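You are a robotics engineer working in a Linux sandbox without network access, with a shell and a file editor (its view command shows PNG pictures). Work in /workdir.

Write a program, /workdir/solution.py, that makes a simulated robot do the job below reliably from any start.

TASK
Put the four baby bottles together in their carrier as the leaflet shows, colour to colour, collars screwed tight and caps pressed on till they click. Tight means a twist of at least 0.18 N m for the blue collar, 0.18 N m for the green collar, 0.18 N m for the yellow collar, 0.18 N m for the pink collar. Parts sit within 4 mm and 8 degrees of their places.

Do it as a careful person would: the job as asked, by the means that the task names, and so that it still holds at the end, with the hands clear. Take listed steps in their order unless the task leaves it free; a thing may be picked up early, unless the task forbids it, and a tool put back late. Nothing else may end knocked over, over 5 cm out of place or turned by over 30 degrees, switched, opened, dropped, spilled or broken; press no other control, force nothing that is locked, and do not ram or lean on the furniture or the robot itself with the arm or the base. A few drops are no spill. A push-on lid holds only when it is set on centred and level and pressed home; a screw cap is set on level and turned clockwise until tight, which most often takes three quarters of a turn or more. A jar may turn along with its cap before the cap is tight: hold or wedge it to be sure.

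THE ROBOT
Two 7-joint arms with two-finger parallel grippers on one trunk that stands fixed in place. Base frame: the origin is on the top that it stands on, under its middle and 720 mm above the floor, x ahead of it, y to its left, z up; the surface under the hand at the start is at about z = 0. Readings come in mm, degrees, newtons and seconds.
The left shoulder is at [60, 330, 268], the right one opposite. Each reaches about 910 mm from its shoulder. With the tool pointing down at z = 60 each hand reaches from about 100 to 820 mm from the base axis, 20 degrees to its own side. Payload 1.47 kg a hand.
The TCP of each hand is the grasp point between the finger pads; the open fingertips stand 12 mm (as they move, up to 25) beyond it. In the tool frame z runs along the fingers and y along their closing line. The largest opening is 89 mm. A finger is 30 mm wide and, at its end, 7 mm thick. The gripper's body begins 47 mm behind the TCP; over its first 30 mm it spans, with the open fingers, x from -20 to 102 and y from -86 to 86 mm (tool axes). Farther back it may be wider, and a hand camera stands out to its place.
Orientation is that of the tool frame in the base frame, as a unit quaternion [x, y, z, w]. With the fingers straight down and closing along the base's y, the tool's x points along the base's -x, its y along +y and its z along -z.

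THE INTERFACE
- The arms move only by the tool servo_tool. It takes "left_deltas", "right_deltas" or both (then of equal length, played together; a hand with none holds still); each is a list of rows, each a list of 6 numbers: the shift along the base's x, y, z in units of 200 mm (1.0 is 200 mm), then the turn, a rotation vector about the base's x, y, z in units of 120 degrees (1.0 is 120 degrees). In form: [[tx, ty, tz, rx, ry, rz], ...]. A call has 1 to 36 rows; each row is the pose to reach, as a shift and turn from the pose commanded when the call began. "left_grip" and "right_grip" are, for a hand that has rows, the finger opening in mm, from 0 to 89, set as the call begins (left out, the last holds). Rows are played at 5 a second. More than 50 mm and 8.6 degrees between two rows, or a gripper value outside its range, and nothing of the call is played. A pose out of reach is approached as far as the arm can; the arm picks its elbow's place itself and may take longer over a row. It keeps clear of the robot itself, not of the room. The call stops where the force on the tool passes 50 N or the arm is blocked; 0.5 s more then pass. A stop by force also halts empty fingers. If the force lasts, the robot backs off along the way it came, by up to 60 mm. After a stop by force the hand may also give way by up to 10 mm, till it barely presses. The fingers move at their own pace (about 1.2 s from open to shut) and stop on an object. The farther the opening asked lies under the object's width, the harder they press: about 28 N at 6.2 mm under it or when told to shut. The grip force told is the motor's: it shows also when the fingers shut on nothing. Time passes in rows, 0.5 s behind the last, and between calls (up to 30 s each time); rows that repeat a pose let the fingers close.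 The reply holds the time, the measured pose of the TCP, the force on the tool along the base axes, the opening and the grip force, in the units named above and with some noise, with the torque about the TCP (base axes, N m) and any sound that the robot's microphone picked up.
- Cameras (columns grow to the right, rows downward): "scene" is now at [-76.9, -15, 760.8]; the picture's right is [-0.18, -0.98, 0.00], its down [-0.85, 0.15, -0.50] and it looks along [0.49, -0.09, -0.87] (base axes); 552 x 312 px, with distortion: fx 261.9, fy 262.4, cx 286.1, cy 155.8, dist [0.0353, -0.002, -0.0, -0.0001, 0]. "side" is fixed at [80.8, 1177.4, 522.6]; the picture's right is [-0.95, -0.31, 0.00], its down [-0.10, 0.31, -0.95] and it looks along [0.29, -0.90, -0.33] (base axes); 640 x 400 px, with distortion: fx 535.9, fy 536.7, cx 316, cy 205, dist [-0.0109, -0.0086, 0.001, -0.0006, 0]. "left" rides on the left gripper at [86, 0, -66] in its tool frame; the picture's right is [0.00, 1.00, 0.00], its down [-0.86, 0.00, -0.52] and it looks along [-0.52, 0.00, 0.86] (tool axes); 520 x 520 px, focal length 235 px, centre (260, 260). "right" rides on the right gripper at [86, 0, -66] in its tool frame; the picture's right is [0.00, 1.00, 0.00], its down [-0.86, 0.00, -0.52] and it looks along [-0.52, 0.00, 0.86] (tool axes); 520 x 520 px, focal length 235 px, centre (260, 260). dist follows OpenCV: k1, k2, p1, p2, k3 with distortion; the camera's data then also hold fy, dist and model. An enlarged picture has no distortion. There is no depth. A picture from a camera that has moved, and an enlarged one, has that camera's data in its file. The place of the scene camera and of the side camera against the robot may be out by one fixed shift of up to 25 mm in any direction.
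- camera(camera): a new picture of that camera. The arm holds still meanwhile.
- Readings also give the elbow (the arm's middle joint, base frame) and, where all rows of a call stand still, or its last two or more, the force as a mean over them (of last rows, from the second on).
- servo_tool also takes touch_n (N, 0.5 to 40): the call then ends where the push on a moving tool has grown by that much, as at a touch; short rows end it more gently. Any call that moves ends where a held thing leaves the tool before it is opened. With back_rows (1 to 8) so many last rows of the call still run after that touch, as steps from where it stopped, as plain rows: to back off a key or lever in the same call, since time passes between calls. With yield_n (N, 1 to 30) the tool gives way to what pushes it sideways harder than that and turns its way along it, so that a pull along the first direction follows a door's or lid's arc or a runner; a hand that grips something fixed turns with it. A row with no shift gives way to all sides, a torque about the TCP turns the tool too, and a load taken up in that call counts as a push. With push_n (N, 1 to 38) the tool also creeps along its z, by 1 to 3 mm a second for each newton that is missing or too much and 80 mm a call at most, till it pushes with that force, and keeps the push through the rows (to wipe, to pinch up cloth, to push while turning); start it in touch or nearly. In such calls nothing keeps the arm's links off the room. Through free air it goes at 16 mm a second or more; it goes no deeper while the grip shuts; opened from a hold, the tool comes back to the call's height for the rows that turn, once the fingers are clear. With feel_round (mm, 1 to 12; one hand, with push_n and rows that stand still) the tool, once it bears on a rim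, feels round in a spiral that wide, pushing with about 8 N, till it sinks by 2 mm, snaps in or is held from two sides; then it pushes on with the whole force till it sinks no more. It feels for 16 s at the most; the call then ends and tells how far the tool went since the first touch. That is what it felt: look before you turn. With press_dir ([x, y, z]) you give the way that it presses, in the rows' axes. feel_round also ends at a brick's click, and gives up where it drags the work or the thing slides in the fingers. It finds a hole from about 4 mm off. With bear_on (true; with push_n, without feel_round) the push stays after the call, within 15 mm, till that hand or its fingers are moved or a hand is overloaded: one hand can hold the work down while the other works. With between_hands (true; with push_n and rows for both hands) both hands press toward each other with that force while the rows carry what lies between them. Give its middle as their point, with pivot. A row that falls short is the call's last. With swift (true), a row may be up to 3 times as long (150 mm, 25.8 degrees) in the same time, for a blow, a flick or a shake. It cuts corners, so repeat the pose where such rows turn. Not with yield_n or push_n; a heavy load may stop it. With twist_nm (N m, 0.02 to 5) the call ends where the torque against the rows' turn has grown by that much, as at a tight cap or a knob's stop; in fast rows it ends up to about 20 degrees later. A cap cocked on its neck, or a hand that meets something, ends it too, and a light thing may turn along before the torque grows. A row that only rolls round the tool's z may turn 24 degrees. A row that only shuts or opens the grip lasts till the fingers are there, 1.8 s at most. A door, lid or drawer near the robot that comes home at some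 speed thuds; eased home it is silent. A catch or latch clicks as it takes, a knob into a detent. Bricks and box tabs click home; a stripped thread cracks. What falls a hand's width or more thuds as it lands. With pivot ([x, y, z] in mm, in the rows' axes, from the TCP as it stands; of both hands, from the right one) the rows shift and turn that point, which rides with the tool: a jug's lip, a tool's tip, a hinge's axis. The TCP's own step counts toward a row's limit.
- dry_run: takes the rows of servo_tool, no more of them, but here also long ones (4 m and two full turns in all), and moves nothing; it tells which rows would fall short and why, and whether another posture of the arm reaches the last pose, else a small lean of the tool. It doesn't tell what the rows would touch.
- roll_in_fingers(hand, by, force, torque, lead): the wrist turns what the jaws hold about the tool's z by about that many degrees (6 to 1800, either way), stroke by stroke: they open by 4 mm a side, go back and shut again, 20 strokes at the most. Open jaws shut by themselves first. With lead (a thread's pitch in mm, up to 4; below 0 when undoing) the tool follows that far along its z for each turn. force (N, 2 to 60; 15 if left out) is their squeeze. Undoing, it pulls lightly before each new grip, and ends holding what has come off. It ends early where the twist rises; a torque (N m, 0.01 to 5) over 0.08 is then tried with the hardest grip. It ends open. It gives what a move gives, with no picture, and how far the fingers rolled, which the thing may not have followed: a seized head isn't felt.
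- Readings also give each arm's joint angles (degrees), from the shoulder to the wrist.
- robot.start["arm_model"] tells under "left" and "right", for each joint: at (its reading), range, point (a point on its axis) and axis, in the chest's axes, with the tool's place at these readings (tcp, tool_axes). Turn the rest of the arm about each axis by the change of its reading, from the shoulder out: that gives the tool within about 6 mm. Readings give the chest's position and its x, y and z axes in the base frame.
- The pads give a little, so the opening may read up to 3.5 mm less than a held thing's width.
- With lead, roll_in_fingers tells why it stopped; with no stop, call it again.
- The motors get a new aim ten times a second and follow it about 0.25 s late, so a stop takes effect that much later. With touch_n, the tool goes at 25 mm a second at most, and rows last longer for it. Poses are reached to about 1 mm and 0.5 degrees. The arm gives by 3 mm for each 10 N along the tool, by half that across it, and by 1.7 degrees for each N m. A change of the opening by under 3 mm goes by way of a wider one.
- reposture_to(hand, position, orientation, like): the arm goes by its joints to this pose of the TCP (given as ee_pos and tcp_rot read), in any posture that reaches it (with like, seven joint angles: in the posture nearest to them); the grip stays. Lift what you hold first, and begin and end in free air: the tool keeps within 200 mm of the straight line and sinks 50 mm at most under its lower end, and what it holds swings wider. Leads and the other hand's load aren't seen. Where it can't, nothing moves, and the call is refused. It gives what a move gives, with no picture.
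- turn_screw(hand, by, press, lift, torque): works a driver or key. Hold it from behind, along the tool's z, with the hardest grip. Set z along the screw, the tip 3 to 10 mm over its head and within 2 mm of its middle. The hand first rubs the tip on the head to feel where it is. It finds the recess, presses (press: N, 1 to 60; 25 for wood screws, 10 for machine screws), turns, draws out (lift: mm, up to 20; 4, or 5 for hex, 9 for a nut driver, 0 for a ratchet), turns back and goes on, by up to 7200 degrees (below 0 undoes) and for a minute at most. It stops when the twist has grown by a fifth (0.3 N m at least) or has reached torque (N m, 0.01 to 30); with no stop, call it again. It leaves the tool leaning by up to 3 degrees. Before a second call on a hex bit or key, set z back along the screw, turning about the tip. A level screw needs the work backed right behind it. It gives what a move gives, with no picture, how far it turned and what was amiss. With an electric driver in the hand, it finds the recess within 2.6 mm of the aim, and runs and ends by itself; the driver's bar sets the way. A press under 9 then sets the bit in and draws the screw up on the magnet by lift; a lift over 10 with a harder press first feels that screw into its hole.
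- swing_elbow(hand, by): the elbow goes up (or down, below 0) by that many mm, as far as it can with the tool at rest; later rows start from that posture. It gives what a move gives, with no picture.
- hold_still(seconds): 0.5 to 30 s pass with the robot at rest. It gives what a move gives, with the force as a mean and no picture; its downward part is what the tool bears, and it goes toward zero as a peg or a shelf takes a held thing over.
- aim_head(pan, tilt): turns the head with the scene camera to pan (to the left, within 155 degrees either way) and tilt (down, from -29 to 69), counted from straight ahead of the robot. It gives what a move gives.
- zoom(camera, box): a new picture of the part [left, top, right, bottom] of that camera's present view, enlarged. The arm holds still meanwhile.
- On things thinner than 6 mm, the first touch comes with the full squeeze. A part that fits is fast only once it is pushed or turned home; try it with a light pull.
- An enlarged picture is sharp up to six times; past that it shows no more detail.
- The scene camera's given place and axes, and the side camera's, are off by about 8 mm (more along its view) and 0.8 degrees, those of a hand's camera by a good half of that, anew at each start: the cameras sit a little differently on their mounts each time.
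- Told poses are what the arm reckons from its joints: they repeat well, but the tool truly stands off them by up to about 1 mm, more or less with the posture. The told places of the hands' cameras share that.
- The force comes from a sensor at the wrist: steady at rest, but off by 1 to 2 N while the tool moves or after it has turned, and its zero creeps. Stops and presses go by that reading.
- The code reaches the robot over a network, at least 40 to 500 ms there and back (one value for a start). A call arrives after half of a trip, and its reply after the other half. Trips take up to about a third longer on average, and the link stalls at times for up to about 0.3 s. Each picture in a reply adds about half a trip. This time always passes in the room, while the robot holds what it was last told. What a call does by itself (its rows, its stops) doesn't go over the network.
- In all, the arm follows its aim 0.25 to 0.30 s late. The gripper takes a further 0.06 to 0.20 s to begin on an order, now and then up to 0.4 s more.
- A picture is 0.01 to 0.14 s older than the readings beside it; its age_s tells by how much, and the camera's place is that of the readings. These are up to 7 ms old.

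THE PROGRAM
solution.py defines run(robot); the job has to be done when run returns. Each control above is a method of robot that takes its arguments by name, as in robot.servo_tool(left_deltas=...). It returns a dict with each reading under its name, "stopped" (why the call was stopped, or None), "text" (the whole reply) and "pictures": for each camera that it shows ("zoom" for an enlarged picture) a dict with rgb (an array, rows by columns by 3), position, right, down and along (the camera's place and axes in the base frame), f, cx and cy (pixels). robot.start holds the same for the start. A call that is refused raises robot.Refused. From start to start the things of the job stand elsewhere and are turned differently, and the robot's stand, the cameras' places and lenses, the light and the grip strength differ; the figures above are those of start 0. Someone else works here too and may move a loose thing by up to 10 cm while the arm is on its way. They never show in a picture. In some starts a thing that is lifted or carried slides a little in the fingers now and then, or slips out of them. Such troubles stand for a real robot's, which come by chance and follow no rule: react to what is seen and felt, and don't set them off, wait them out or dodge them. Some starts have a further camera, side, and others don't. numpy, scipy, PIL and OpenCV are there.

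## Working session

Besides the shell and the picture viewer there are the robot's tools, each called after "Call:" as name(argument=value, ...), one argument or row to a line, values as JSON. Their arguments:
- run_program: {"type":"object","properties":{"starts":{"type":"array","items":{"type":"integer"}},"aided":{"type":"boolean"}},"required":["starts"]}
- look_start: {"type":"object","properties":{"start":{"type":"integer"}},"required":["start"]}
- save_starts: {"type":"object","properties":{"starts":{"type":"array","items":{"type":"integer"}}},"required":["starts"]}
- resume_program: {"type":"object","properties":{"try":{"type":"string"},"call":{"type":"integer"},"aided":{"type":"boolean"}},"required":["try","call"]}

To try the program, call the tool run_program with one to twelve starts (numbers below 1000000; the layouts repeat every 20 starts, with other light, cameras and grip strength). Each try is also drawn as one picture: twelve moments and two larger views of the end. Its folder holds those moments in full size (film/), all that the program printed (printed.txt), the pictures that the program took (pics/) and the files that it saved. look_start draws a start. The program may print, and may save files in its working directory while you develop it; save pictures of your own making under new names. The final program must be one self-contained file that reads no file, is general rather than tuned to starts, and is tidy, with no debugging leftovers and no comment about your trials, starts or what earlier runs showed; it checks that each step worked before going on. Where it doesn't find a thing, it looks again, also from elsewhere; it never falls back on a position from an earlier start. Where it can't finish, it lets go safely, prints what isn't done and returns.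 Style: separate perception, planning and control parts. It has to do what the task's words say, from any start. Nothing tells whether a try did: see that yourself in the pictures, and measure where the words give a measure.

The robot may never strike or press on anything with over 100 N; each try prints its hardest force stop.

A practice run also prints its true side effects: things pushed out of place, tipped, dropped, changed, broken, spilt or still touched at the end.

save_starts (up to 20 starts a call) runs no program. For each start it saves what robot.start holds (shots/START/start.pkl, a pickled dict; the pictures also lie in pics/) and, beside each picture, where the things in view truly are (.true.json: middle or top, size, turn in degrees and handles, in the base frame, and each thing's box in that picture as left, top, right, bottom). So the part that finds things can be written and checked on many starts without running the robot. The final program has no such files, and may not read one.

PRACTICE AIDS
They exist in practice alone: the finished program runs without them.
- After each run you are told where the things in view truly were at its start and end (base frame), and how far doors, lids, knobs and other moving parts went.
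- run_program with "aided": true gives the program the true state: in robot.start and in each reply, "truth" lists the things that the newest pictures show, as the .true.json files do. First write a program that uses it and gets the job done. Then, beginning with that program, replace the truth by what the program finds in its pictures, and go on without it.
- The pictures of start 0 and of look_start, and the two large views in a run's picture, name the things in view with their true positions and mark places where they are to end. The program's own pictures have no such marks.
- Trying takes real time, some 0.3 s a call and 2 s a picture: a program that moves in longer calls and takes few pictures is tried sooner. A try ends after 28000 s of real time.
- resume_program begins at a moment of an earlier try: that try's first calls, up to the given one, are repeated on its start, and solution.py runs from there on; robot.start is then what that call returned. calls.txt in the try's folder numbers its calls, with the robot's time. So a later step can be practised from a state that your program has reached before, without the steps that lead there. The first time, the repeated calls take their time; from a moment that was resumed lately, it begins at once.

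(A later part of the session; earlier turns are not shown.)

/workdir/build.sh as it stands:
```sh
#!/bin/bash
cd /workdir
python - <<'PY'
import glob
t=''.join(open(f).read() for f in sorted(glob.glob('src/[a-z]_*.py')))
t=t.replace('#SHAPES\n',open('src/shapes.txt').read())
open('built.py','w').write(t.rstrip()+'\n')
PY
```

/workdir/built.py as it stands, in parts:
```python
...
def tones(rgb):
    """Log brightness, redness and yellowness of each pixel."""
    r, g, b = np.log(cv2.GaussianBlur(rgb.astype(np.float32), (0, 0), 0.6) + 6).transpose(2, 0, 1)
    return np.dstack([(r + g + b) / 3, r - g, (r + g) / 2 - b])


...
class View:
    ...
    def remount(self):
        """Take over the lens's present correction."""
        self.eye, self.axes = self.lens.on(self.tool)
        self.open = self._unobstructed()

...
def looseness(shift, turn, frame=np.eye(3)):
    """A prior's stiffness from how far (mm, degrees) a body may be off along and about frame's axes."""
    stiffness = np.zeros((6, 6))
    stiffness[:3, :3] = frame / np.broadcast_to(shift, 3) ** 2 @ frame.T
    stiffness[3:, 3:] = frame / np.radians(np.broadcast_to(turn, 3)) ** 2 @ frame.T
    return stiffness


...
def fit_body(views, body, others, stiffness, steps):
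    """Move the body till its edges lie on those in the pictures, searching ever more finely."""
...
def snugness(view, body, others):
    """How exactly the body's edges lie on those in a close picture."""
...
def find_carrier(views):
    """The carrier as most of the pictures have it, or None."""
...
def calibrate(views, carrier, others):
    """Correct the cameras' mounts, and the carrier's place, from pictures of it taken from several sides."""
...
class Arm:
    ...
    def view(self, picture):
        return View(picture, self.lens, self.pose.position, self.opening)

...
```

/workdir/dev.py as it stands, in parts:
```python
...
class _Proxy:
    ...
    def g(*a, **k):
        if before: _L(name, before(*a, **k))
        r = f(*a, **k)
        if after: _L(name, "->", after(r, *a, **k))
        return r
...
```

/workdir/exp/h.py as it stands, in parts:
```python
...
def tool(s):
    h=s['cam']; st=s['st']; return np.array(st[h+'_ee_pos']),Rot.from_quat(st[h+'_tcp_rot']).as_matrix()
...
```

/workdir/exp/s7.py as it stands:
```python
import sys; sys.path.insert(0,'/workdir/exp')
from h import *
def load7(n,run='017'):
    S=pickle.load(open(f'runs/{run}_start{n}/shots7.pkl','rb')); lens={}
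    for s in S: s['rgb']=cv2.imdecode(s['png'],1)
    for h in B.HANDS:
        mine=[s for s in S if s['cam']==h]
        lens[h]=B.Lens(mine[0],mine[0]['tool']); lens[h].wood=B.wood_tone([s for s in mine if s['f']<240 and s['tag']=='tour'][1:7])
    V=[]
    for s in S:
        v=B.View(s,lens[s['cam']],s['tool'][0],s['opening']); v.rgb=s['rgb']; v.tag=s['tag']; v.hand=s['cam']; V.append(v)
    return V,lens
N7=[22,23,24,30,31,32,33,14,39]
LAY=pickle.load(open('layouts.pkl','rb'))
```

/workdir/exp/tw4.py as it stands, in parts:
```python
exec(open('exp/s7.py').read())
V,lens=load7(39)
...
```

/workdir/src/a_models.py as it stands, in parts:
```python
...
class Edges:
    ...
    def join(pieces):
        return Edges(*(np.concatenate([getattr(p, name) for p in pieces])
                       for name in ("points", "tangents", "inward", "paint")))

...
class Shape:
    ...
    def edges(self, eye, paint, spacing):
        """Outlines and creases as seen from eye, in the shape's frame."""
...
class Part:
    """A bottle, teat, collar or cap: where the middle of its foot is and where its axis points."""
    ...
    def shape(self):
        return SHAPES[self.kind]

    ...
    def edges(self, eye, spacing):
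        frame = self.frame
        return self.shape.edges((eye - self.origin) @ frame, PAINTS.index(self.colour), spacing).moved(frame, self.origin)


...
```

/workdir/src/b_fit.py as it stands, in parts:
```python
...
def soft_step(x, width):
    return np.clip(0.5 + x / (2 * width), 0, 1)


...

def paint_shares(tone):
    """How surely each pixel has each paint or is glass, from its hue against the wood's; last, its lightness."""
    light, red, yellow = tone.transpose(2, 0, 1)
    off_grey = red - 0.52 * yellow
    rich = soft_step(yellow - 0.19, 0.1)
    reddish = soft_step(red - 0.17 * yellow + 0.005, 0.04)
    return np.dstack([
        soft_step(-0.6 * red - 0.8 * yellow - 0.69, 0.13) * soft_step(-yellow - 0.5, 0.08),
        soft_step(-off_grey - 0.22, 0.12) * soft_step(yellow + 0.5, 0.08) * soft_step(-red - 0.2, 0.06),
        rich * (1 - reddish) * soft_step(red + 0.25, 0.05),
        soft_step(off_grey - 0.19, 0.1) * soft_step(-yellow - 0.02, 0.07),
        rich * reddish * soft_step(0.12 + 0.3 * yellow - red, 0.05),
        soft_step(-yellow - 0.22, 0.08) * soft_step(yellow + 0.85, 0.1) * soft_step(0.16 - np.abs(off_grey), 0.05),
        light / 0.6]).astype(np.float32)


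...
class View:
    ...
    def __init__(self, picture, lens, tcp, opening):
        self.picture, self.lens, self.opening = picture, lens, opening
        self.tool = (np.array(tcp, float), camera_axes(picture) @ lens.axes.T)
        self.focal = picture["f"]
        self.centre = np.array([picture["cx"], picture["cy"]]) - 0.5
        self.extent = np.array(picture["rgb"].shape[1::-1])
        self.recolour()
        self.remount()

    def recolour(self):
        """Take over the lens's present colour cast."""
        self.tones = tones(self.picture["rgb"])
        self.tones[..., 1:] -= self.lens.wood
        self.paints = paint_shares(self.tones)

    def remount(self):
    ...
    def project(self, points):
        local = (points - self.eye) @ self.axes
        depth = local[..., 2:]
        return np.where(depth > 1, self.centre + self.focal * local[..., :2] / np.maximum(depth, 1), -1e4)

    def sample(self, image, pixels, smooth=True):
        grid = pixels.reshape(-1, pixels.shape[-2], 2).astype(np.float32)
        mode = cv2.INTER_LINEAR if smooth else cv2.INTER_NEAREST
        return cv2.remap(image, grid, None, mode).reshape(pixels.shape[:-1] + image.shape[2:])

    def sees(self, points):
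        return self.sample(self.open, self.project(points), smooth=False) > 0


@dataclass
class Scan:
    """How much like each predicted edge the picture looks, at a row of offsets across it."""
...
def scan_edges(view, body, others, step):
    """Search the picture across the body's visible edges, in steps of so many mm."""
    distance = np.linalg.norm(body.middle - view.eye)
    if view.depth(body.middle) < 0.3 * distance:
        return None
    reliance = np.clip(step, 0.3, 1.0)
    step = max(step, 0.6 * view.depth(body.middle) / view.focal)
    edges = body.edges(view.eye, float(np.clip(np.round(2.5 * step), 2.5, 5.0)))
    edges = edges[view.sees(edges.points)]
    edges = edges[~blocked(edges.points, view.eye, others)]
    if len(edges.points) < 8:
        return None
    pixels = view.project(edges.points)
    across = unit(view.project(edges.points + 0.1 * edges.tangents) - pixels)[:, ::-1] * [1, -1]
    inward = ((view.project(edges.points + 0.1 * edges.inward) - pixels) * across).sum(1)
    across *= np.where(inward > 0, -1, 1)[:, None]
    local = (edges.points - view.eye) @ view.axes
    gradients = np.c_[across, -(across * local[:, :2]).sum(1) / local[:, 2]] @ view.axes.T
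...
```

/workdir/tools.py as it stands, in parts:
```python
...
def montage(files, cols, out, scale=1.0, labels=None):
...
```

View /workdir/view/a.png

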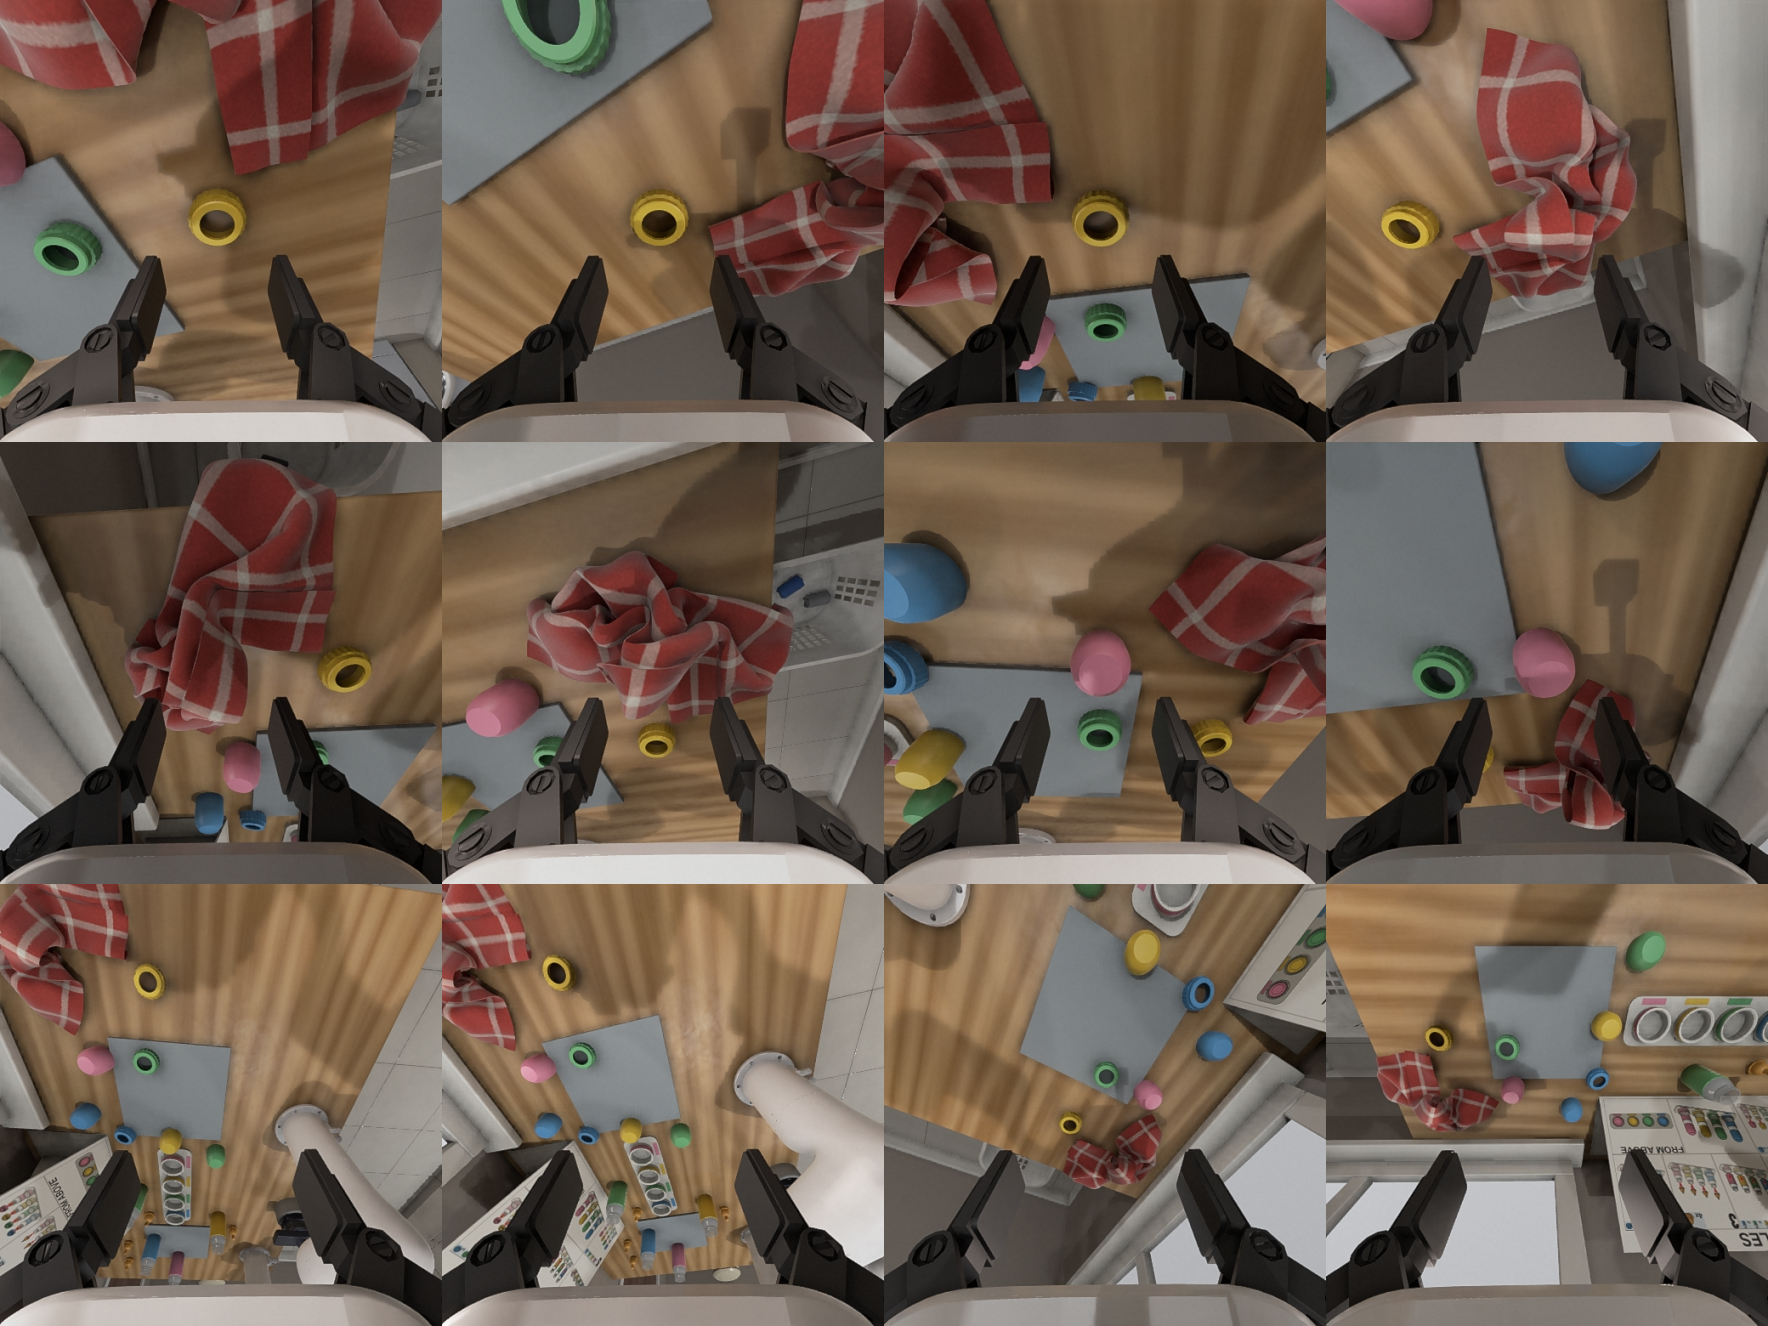

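View /workdir/view/b.png

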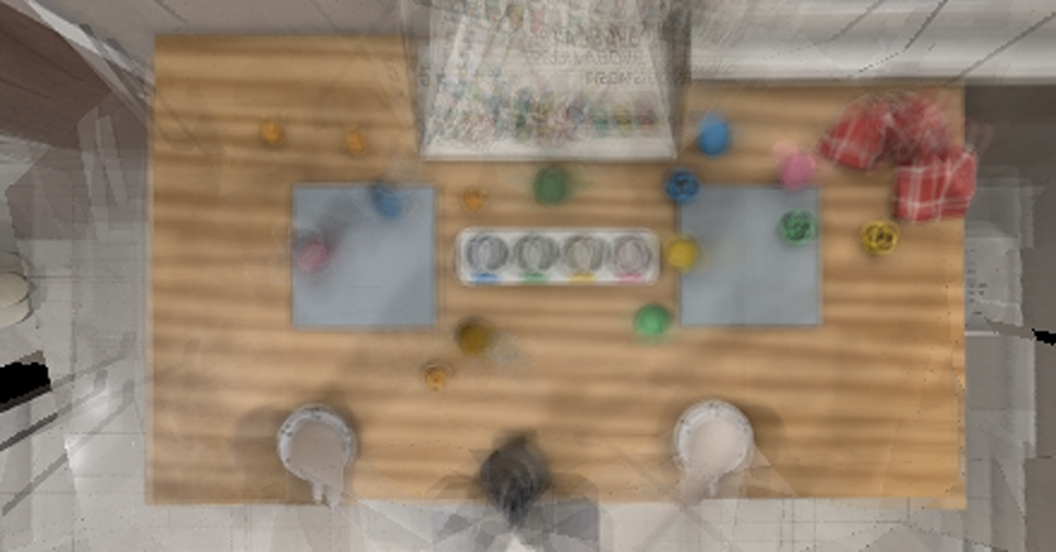

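```bash
cd /workdir && ./build.sh && cat > exp/cal2.py <<'E'
exec(open('exp/s7.py').read())
from dataclasses import replace
res={}
for n in N7:
    V,lens=load7(n)
    tour=[v for v in V if v.tag=='tour'][:30]; circ=[v for v in V if v.tag=='circle']
    c0=B.find_carrier([v for v in circ if v.focal<240])
    out=[]
    for name,W in (('tour',tour),('circ',circ),('both',tour+circ),('circ+wide',[v for v in tour if v.focal<240]+circ)):
        for l in lens.values(): l.error=np.zeros(6)
        for v in V: v.remount()
        c=B.calibrate(W,c0,())
        E={'left':[],'right':[]}
        for v in V:
            if v.tag[0]=='hover' and v.focal>240:
                v.remount(); g=B.Part(*v.tag[1:]); t=min(LAY[n%20],key=lambda t:np.linalg.norm(g.middle-t['centre']))
                if np.linalg.norm(g.middle-t['centre'])>12 or t['tilt']>3: continue
                p=B.fit_body([v],replace(g,origin=np.array(t['centre'])-g.shape.height/2*B.UP,axis=B.UP),(),B.looseness(5,0.5),(1.2,.6,.4,.3,.2,.2))
                if B.snugness(v,p,())>0.38:
                    R=v.tool[1]; E[v.hand].append((p.middle-t['centre'])@R)
        for h in E:
            if E[h]: res.setdefault(name,[]).append(np.mean(E[h],0))
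        out.append(f"{name} "+" ".join(str(np.mean(E[h],0).round(1)) for h in E if E[h]))
    print(n,' | '.join(out))
for k in res: print(k,np.mean(res[k],0),np.std(res[k],0),np.abs(res[k]).max(0))
E
python exp/cal2.py
```

```text
22 tour [ 0.6 -0.   0.6] [-0.2  0.1 -0.7] | circ [ 0.7  0.3 -0.3] [ 0.2 -0.1 -0.8] | both [0.6 0.  0.3] [ 0.  -0.1 -0.6] | circ+wide [ 0.7  0.  -0.1] [ 0.4 -0.2 -0.7]
23 tour [ 0.3 -0.2 -0.5] [ 0.3 -3.3 -3.6] | circ [ 0.6 -0.2 -1.5] [-1.7  0.7  0.5] | both [ 0.4 -0.4 -0.1] [-0.4 -0.2 -2.7] | circ+wide [ 1.2 -0.2 -1.5] [-1.1  0.2 -1.7]
24 tour [ 0.8  0.  -0.8] [ 0.3 -0.   0.3] | circ [ 0.4 -0.2 -0.9] [ 0.5 -0.5 -0.2] | both [ 0.8 -0.2 -0.9] [ 0.4 -0.2  0.2] | circ+wide [ 0.7 -0.1 -0.9] [ 0.7 -0.3 -0.2]
30 tour [1.1 0.  1.1] [ 0.3 -1.3  0.8] | circ [ 1.2  0.2 -1.2] [ 1.9 -1.  -2.6] | both [ 0.9 -0.1  0.8] [-0.  -0.5  0.7] | circ+wide [ 1.  -0.1 -0.4] [ 0.1 -0.3  0.5]
31 tour [0.4 0.2 0.4] | circ [ 0.1 -0.2 -0.3] | both [-0.2 -0.4  0.8] [ 0.2 -0.1  0.2] | circ+wide [ 0.2 -0.1 -0.1]
32 tour [-0.4  0.  -0.1] [ 2.  -0.6 -3.5] | circ [-0.3 -0.2  0.9] [-0.1 -0.4 -0.7] | both [-0.2 -0.1  0.7] [ 2.5  0.2 -3.7] | circ+wide [-0.1 -0.1  0.8] [ 2.5  0.1 -3.1]
33 tour [0.5 0.4 1. ] [ 0.5 -0.  -0.4] | circ [-0.1  0.3  0.4] [ 0.1 -0.  -0.9] | both [0.3 0.1 0.9] [ 0.3  0.  -0.7] | circ+wide [0.3 0.2 0.5] [ 0.2 -0.  -0.7]
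14 tour [ 0.7 -0.5 -1.8] [ 0.7 -0.1 -0.7] | circ [-0.   0.2  0. ] [ 0.3  1.  -0.3] | both [ 1.2 -0.3 -0.8] [ 0.6  0.5 -0.3] | circ+wide [ 1.  -0.2 -0.4] [ 0.6  0.8 -0.3]
39 tour [ 0.6 -0.2 -0.4] [ 0.6 -0.5 -0.7] | circ [ 0.3  0.2 -1.3] [ 0.6 -0.2 -0.4] | both [ 0.4 -0.1 -0.7] [ 0.5 -0.4 -0.6] | circ+wide [ 0.3 -0.  -1. ] [ 0.5 -0.4 -0.6]
tour [ 0.54 -0.35 -0.53] [0.5  0.83 1.34] [1.95 3.35 3.65]
circ [ 0.28 -0.01 -0.56] [0.71 0.45 0.81] [1.87 1.03 2.62]
both [ 0.46 -0.12 -0.37] [0.63 0.23 1.18] [2.47 0.52 3.68]
circ+wide [ 0.53 -0.05 -0.58] [0.7  0.26 0.91] [2.47 0.78 3.13]
```

```bash
cd /workdir && cat > exp/tw5.py <<'E'
exec(open('exp/s7.py').read())
ims=[];lab=[]
for n in N7:
    V,lens=load7(n)
    Z=[v for v in V if v.hand=='right' and v.tag!='circle']
    T=np.concatenate([v.tones[:330:2,::2].reshape(-1,3) for v in Z])
    H,_,_=np.histogram2d(T[:,2],T[:,1],bins=[300,300],range=[[-1.2,0.8],[-0.8,1.2]])
    im=cv2.applyColorMap(np.clip(np.log1p(H)*30,0,255).astype(np.uint8),cv2.COLORMAP_TURBO)[...,::-1].copy()
    for k in range(0,300,30): im[k,::4]=255; im[::4,k]=255
    im[180]=255; im[:,120]=255
    ims.append(im[::-1].copy()); lab.append(n)
tools.montage(ims,5,'view/a.png',1.1,lab)
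E
python exp/tw5.py
```

```text
(no output)
```

View /workdir/view/a.png

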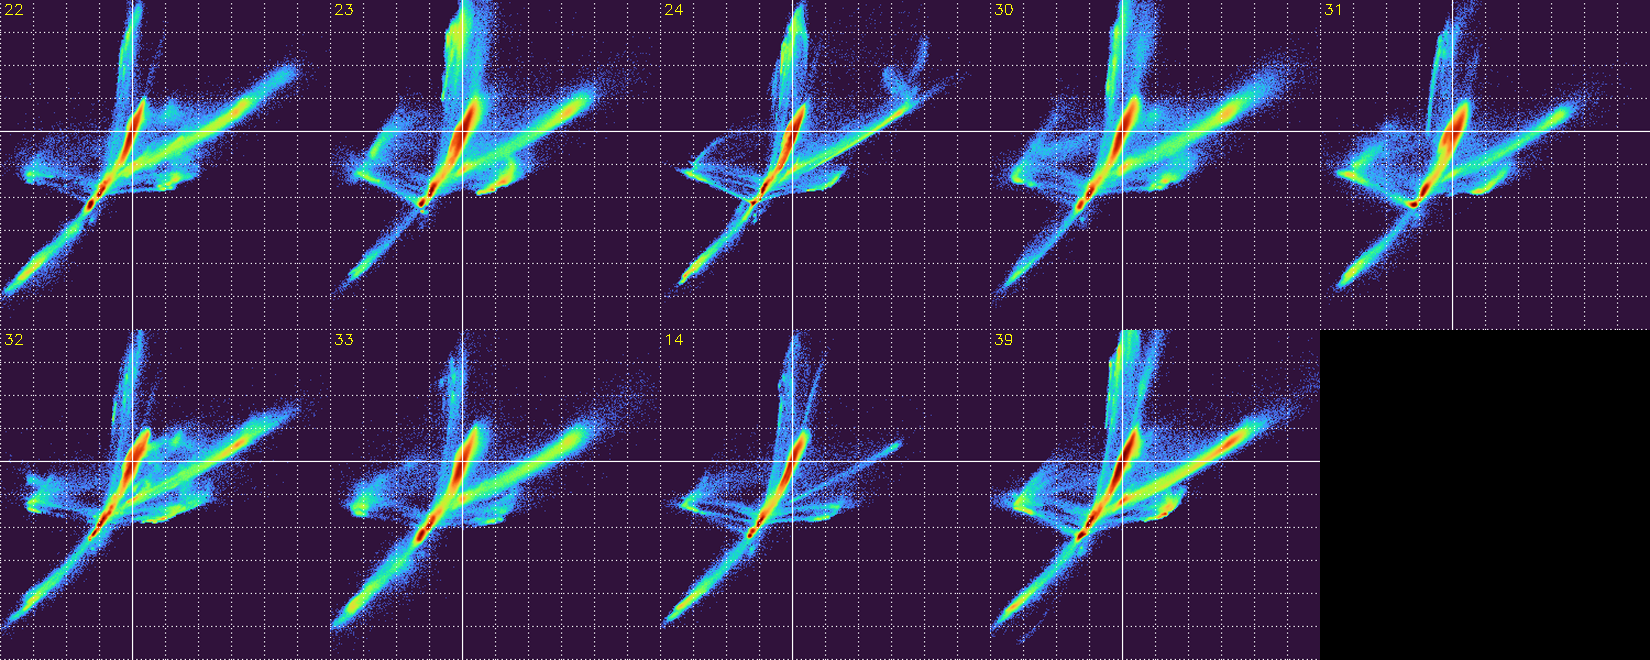

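```bash
cd /workdir && python - <<'E'
p='src/b_fit.py'; t=open(p).read()
t=t.replace('''def paint_shares(tone):''','''def off_towel(tone):
    """How much yellower each pixel is than any mixture of the towel's red and white."""
    return tone[..., 2] + 0.24 - 0.57 * tone[..., 1]


def disc(diameter):
    return cv2.getStructuringElement(cv2.MORPH_ELLIPSE, (int(diameter) | 1,) * 2)


def cloth_mask(tone, stripe):
    """The towel's pixels: its red, and its pale stripes, which are so many pixels wide."""
    red, stray = tone[..., 1], np.abs(off_towel(tone))
    core = cv2.morphologyEx(np.uint8((red > 0.42) & (stray < 0.13)), cv2.MORPH_OPEN, disc(max(stripe / 6, 2)))
    pale = np.uint8((red > -0.03) & (stray < 0.07)) & cv2.dilate(core, disc(2 * stripe))
    return cv2.morphologyEx(core | cv2.morphologyEx(pale, cv2.MORPH_OPEN, disc(stripe / 5)), cv2.MORPH_CLOSE, disc(stripe))


def paint_shares(tone):''')
t=t.replace('''soft_step(off_grey - 0.19, 0.1) * soft_step(-yellow - 0.02, 0.07),''','''soft_step(off_grey - 0.19, 0.1) * soft_step(-off_towel(tone) - 0.06, 0.04),''')
t=t.replace('''        self.recolour()
        self.remount()

    def recolour''','''        self.remount()
        self.recolour()

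    def recolour''')
t=t.replace('''        self.paints = paint_shares(self.tones)
''','''        self.cloth = cloth_mask(self.tones, min(8 * self.focal / self.eye[2], 40))
        self.paints = paint_shares(self.tones) * (1 - self.cloth[..., None])
''')
t=t.replace('''    def sees(self, points):
        return self.sample(self.open, self.project(points), smooth=False) > 0
''','''    def sees(self, points):
        return self.sample(self.open, self.project(points), smooth=False) > 0

    def shows_cloth(self, points):
        return self.sample(self.cloth, self.project(points), smooth=False) > 0
''')
t=t.replace('''    edges = edges[view.sees(edges.points)]
''','''    edges = edges[view.sees(edges.points) & ~view.shows_cloth(edges.points + 2 * edges.inward)]
''')
open(p,'w').write(t)
E
./build.sh; cat > exp/tw6.py <<'E'
exec(open('exp/s7.py').read())
ims=[];lab=[]
def over(v):
    im=v.rgb.copy(); c,_=cv2.findContours(v.cloth,cv2.RETR_LIST,cv2.CHAIN_APPROX_NONE); cv2.drawContours(im,c,-1,(0,255,255),2)
    c,_=cv2.findContours(np.uint8(v.paints[...,3]>0.4),cv2.RETR_LIST,cv2.CHAIN_APPROX_NONE); cv2.drawContours(im,c,-1,(0,0,255),2); return im
for n in N7:
    V,lens=load7(n)
    Z=sorted([v for v in V if v.hand=='right' and v.tag[0]=='hover' and v.focal>240],key=lambda v:-v.paints[...,3].sum()-v.cloth.sum()*.3)[:1]
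    Z+=sorted([v for v in V if v.hand=='right' and v.tag[0]=='hover' and v.focal<240],key=lambda v:-v.cloth.sum())[:1]
    Z+=sorted([v for v in V if v.hand=='right' and v.tag=='tour' and v.focal<240],key=lambda v:-v.cloth.sum())[:1]
    if n not in(31,):
        for v in Z: ims.append(over(v)); lab.append(n)
tools.montage(ims,6,'view/a.png',0.58,lab)
E
python exp/tw6.py
```

```text
/workdir/exp/tw6.py:9: RuntimeWarning: overflow encountered in scalar negative
  Z+=sorted([v for v in V if v.hand=='right' and v.tag[0]=='hover' and v.focal<240],key=lambda v:-v.cloth.sum())[:1]
/workdir/exp/tw6.py:10: RuntimeWarning: overflow encountered in scalar negative
  Z+=sorted([v for v in V if v.hand=='right' and v.tag=='tour' and v.focal<240],key=lambda v:-v.cloth.sum())[:1]
```

View /workdir/view/a.png

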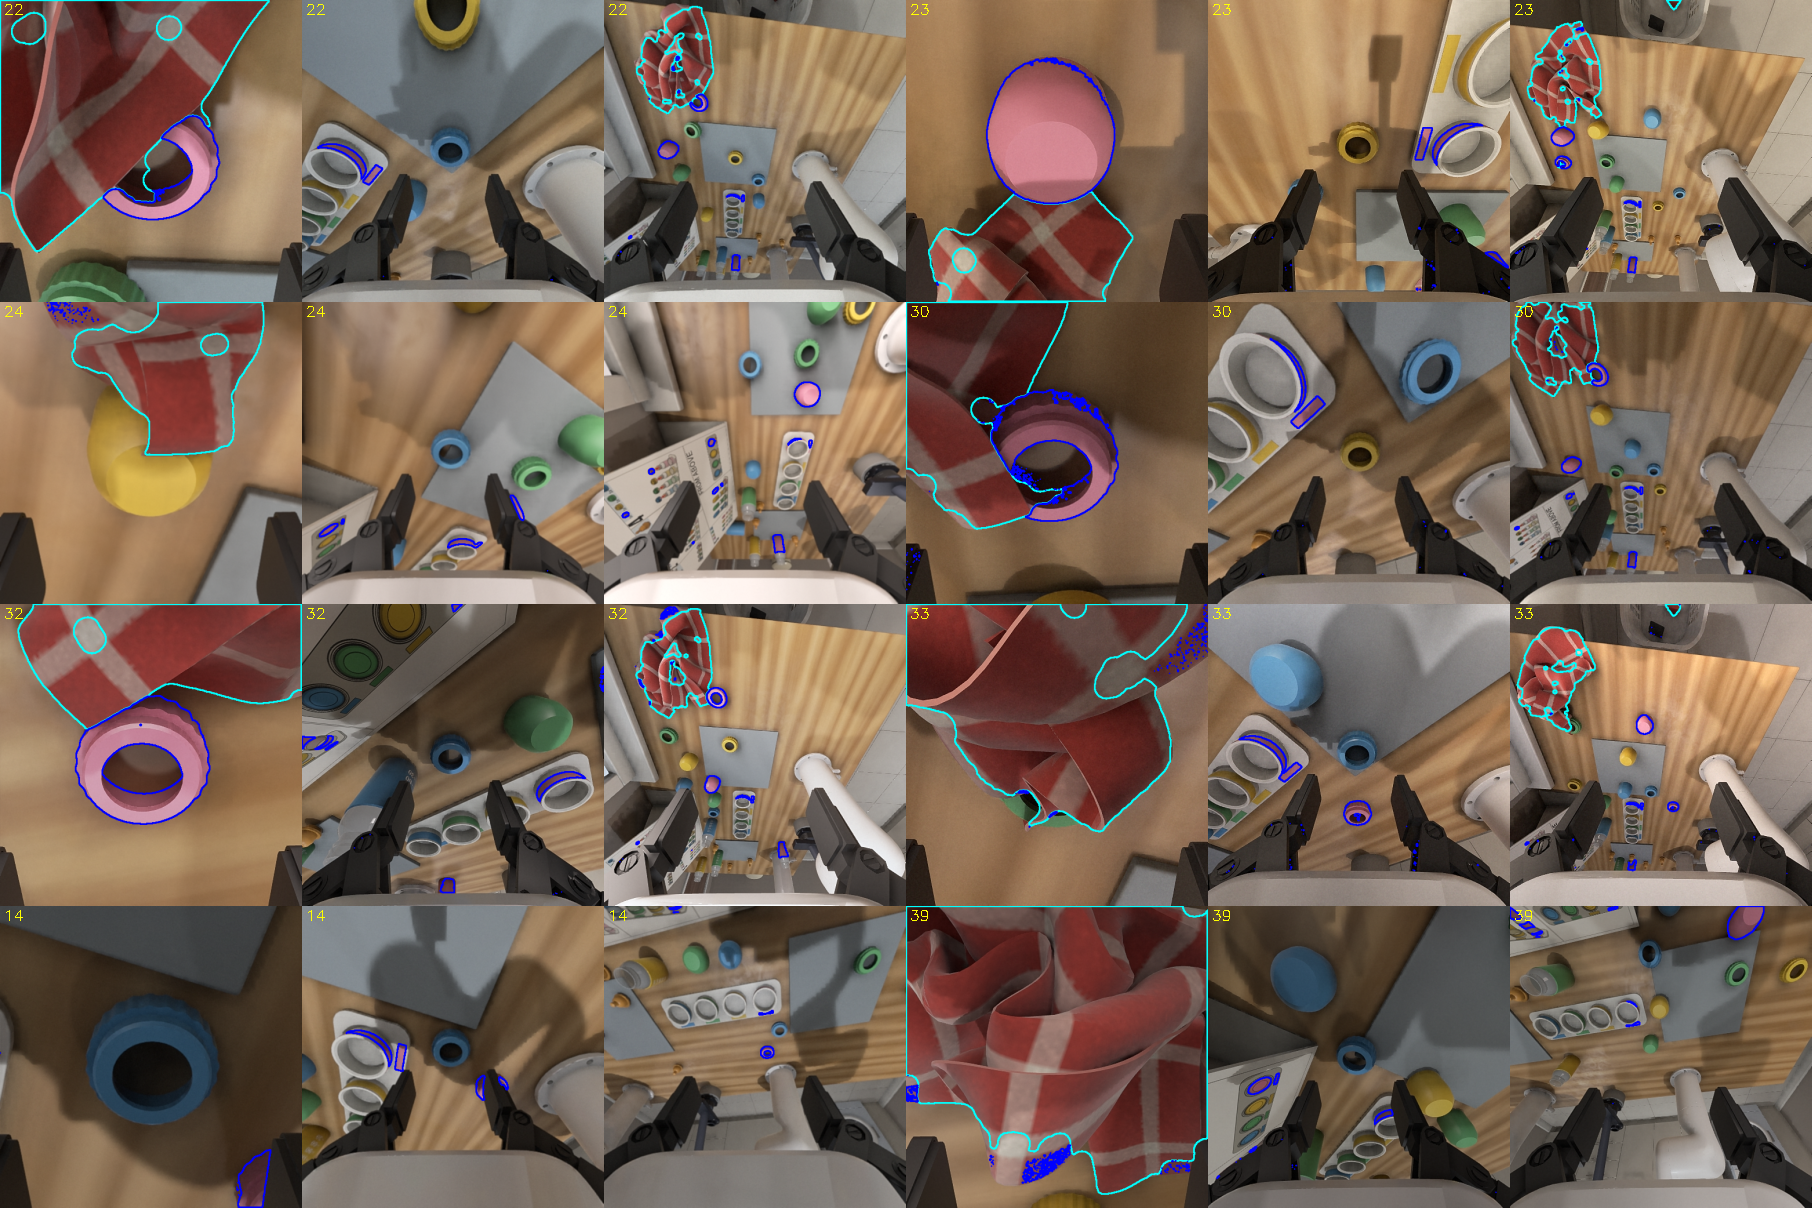

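```bash
cd /workdir && python - <<'E'
p='src/b_fit.py'; t=open(p).read()
a=t.index("def off_towel"); b=t.index("def paint_shares")
t=t[:a]+'''def disc(diameter):
    return cv2.getStructuringElement(cv2.MORPH_ELLIPSE, (int(diameter) | 1,) * 2)


def patches(mask, seeds):
    """The connected pieces of a mask that hold a seed."""
    labels, _ = ndimage.label(mask)
    return np.isin(labels, labels[seeds > 0]) & (mask > 0)


def cloth_mask(tone, stripe):
    """The towel's pixels: its red, and the mixtures of red and white next to that; a stripe is so many pixels wide."""
    _, red, yellow = cv2.GaussianBlur(tone, (0, 0), 0.3 + stripe / 25).transpose(2, 0, 1)
    stray = np.abs(yellow + 0.25 - 0.57 * red)
    mixed = np.uint8((red > -0.03) & (stray < 0.08) | (red > 0.42) & (stray < 0.14))
    cloth = patches(cv2.morphologyEx(mixed, cv2.MORPH_OPEN, disc(stripe / 4)), cv2.erode(mixed & (red > 0.45), disc(stripe / 2)))
    return np.uint8(ndimage.binary_fill_holes(cv2.morphologyEx(np.uint8(cloth), cv2.MORPH_CLOSE, disc(stripe))))


'''+t[b:]
t=t.replace('''soft_step(off_grey - 0.19, 0.1) * soft_step(-off_towel(tone) - 0.06, 0.04),''','''soft_step(off_grey - 0.19, 0.1) * soft_step(-yellow - 0.02, 0.07),''')
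open(p,'w').write(t)
E
./build.sh; sed -i 's/-v.cloth.sum())/-int(v.cloth.sum()))/g' exp/tw6.py; python exp/tw6.py
```

```text
(no output)
```

View /workdir/view/a.png

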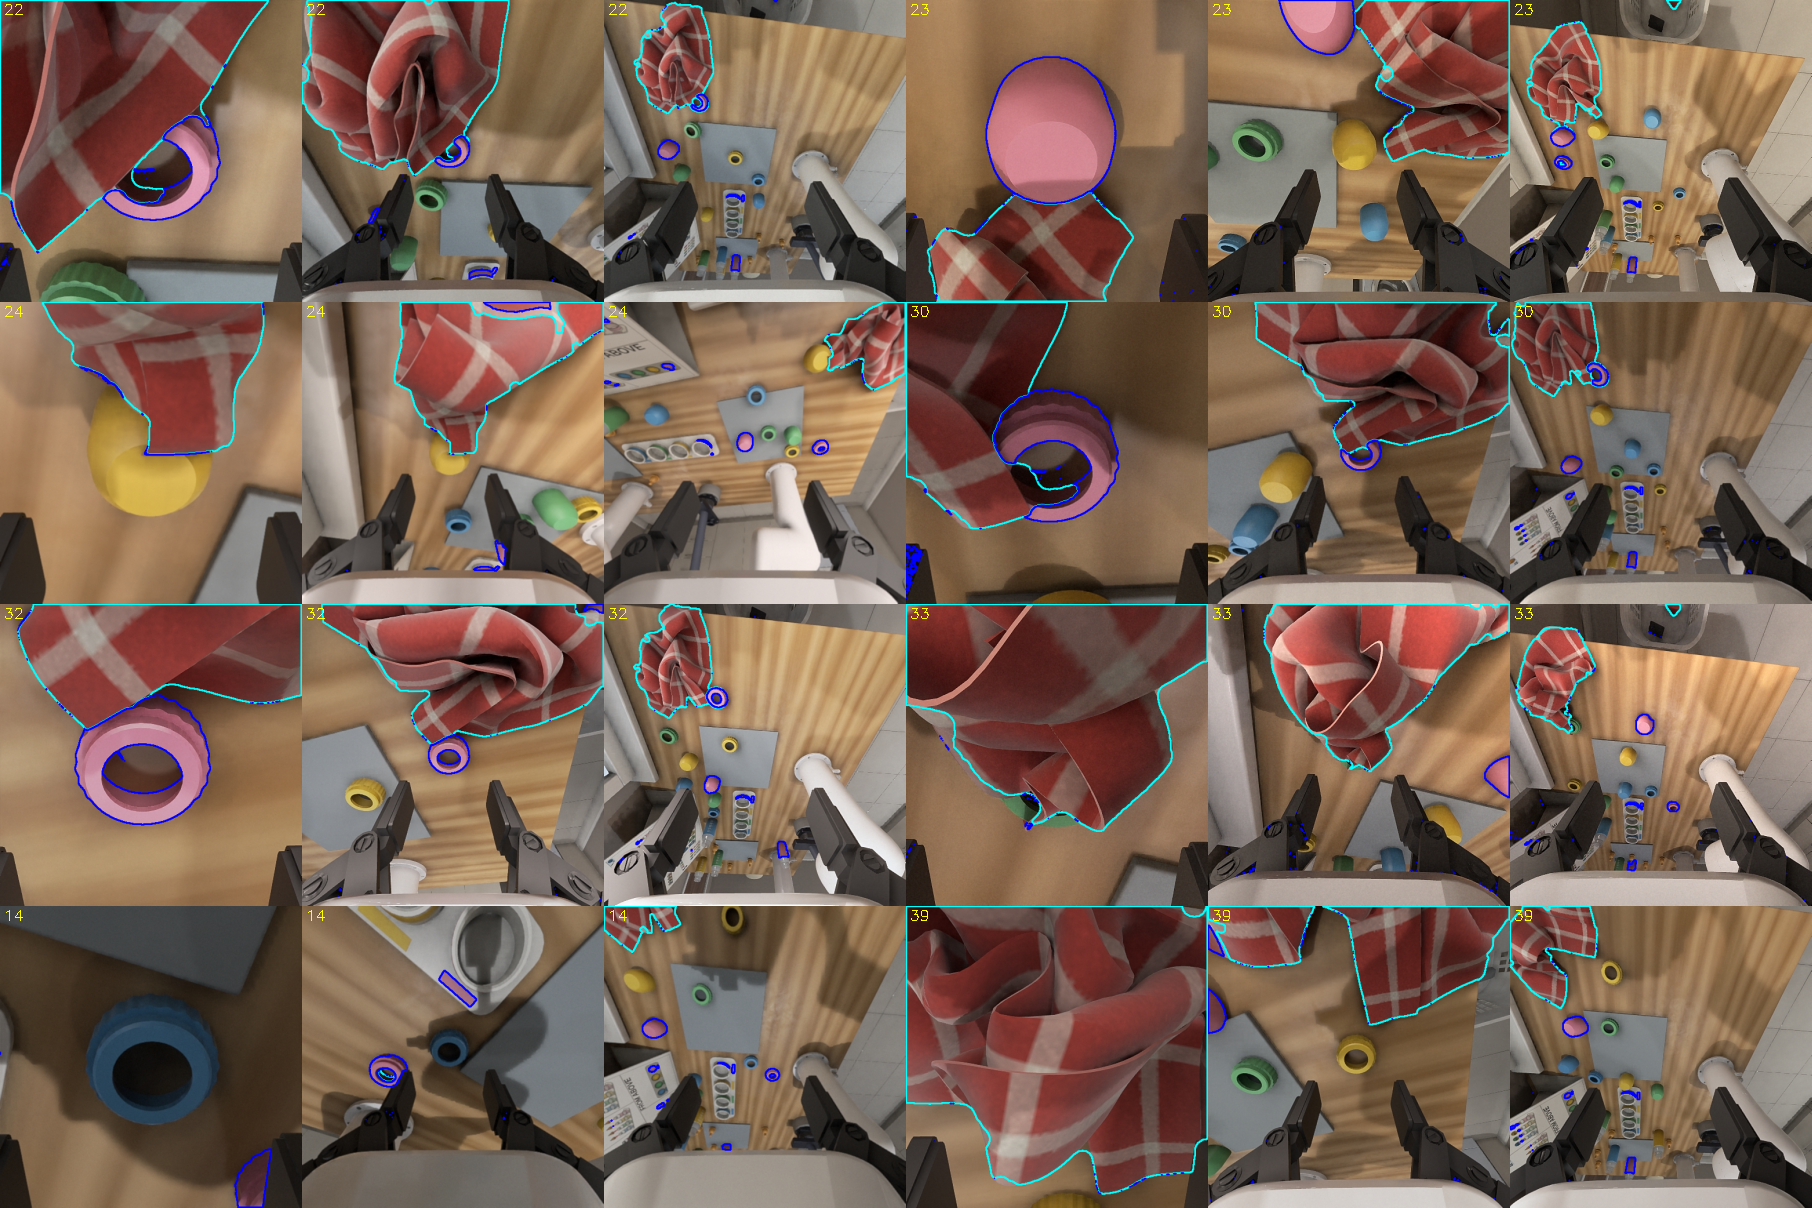

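```bash
cd /workdir && for s in 016_start2 016_start4 016_start11 016_start17 016_start8; do echo $s $(grep "_grip': 0.0" runs/$s/log.txt | awk '{for(i=1;i<=NF;i++) if($i=="w") w=$(i+1); if (w>46) printf "%s:%s ", $1, w}'); done; ./lg 016_start2 329 342 150 | grep -v close; ./lg 016_start4 462 470 150 | grep -v close
```

```text
016_start2 #188:49.0 #238:50.0 #282:49.6 #336:49.0 #395:49.6
016_start4 #103:50.0 #120:50.0 #221:50.0 #273:49.7 #322:49.7 #366:49.7 #412:49.3 #437:49.3 #454:59.8 #466:50.4 #505:50.0 #522:49.7
016_start11 #105:50.3 #210:50.0 #260:49.6 #304:49.6 #348:48.5 #392:50.3 #409:49.2 #426:49.2 #443:49.2
016_start17 #58:49.6 #73:50.8 #228:49.6 #272:48.8 #319:50.0 #363:50.0 #407:49.2 #433:48.8 #450:48.8 #467:49.6
016_start8 #196:49.9 #249:49.6 #317:49.3 #361:48.7 #414:49.6 #437:50.5 #454:49.9 #471:49.9
#329 [586] _find -> 2 views, gone [] 0.59 pink collar [ 432.9 -519.4 17.6] t1.4 ERR [ 3.9 -4.4 7.6] tilt 0
#329 [586] next_transfer -> right pink collar [ 432.9 -519.4 17.6] t0.0 ERR [ 3.9 -4.4 7.6] tilt 0 lean 0 cost 0.1 open 63 goal [ 328.2 -141.6 121.7] 
#331 [604] r 2 {right_grip: 63.0} [ 432.8 -518.9 98.7] [120. 0. -0.] F [0.4, -1.1, -0.2] Mz 0.02 w 63.2
#334 [615] r 2 {} [ 429.5 -516.1 81.6] [120. -0. 1.] F [0.5, -0.9, -0.1] Mz 0.02 w 63.2
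#335 [618] r 8 {touch_n: 5} [ 429.6 -516.3 26.7] [120. 0. -0.] F [0.1, -0.1, 0.2] Mz 0.0 w 63.2
#336 [620] r 1 {right_grip: 0.0} [ 429.7 -516.3 27.1] [120. 0. -0.] F [0.1, -0.1, 0.2] Mz 0.0 w 49.0
#337 [621] r 3 {} [ 429.6 -516.1 51.4] [120. 0. -0.] F [0.2, 0.0, -0.1] Mz -0.01 w 49.0
#339 [626] r 20 {} [ 327.8 -141.3 195.5] [-150. -0. -0.] F [0.1, -0.5, -0.1] Mz 0.0 w 49.0
#340 [626] examine_held -> True origin [-1.3 -0.1 27.2] lean -0.1 roll -0.5
#340 [626] examine_seat -> 0.53 carrier [329.1 -21.4 -0. ] 89.8 pink bottle [ 329.5 -142. 63.2] t0.0 ERR [0.5 0. 0.2] tilt 0
#341 [628] r 2 {} [ 331.5 -142.2 192.9] [-150. -0. -0.] F [0.1, -0.4, -0.2] Mz 0.0 w 49.0
#342 [631] r 13 {touch_n: 5} [ 331.2 -141.5 147.3] [-150. -0. -0.] F [0.4, 0.2, 0.5] Mz -0.01 w 49.0 stopped in row 12: touch
#464 [897] r 2 {} [ 447.4 -420.1 90.7] [166. -4. 2.] F [0.2, 0.1, 0.0] Mz 0.0 w 63.3
#465 [900] r 8 {touch_n: 5} [ 449.3 -417.5 35.3] [166. -4. 2.] F [-0.1, 0.2, 0.7] Mz 0.0 w 63.3
#466 [902] r 1 {right_grip: 0.0} [ 449.9 -417.7 35.7] [166. -4. 2.] F [-0.4, -0.1, 1.1] Mz 0.0 w 50.4
#467 [903] r 3 {} [ 449.8 -418. 59.9] [166. -4. 2.] F [0.1, -0.1, -0.5] Mz 0.0 w 50.0
#469 [909] r 23 {} [258.3 0.5 205.6] [-120. -0. -0.] F [0.2, -0.4, -0.4] Mz -0.01 w 50.0
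#470 [909] examine_held -> True origin [10.5 1.2 30.8] lean -14.6 roll -4.9
```

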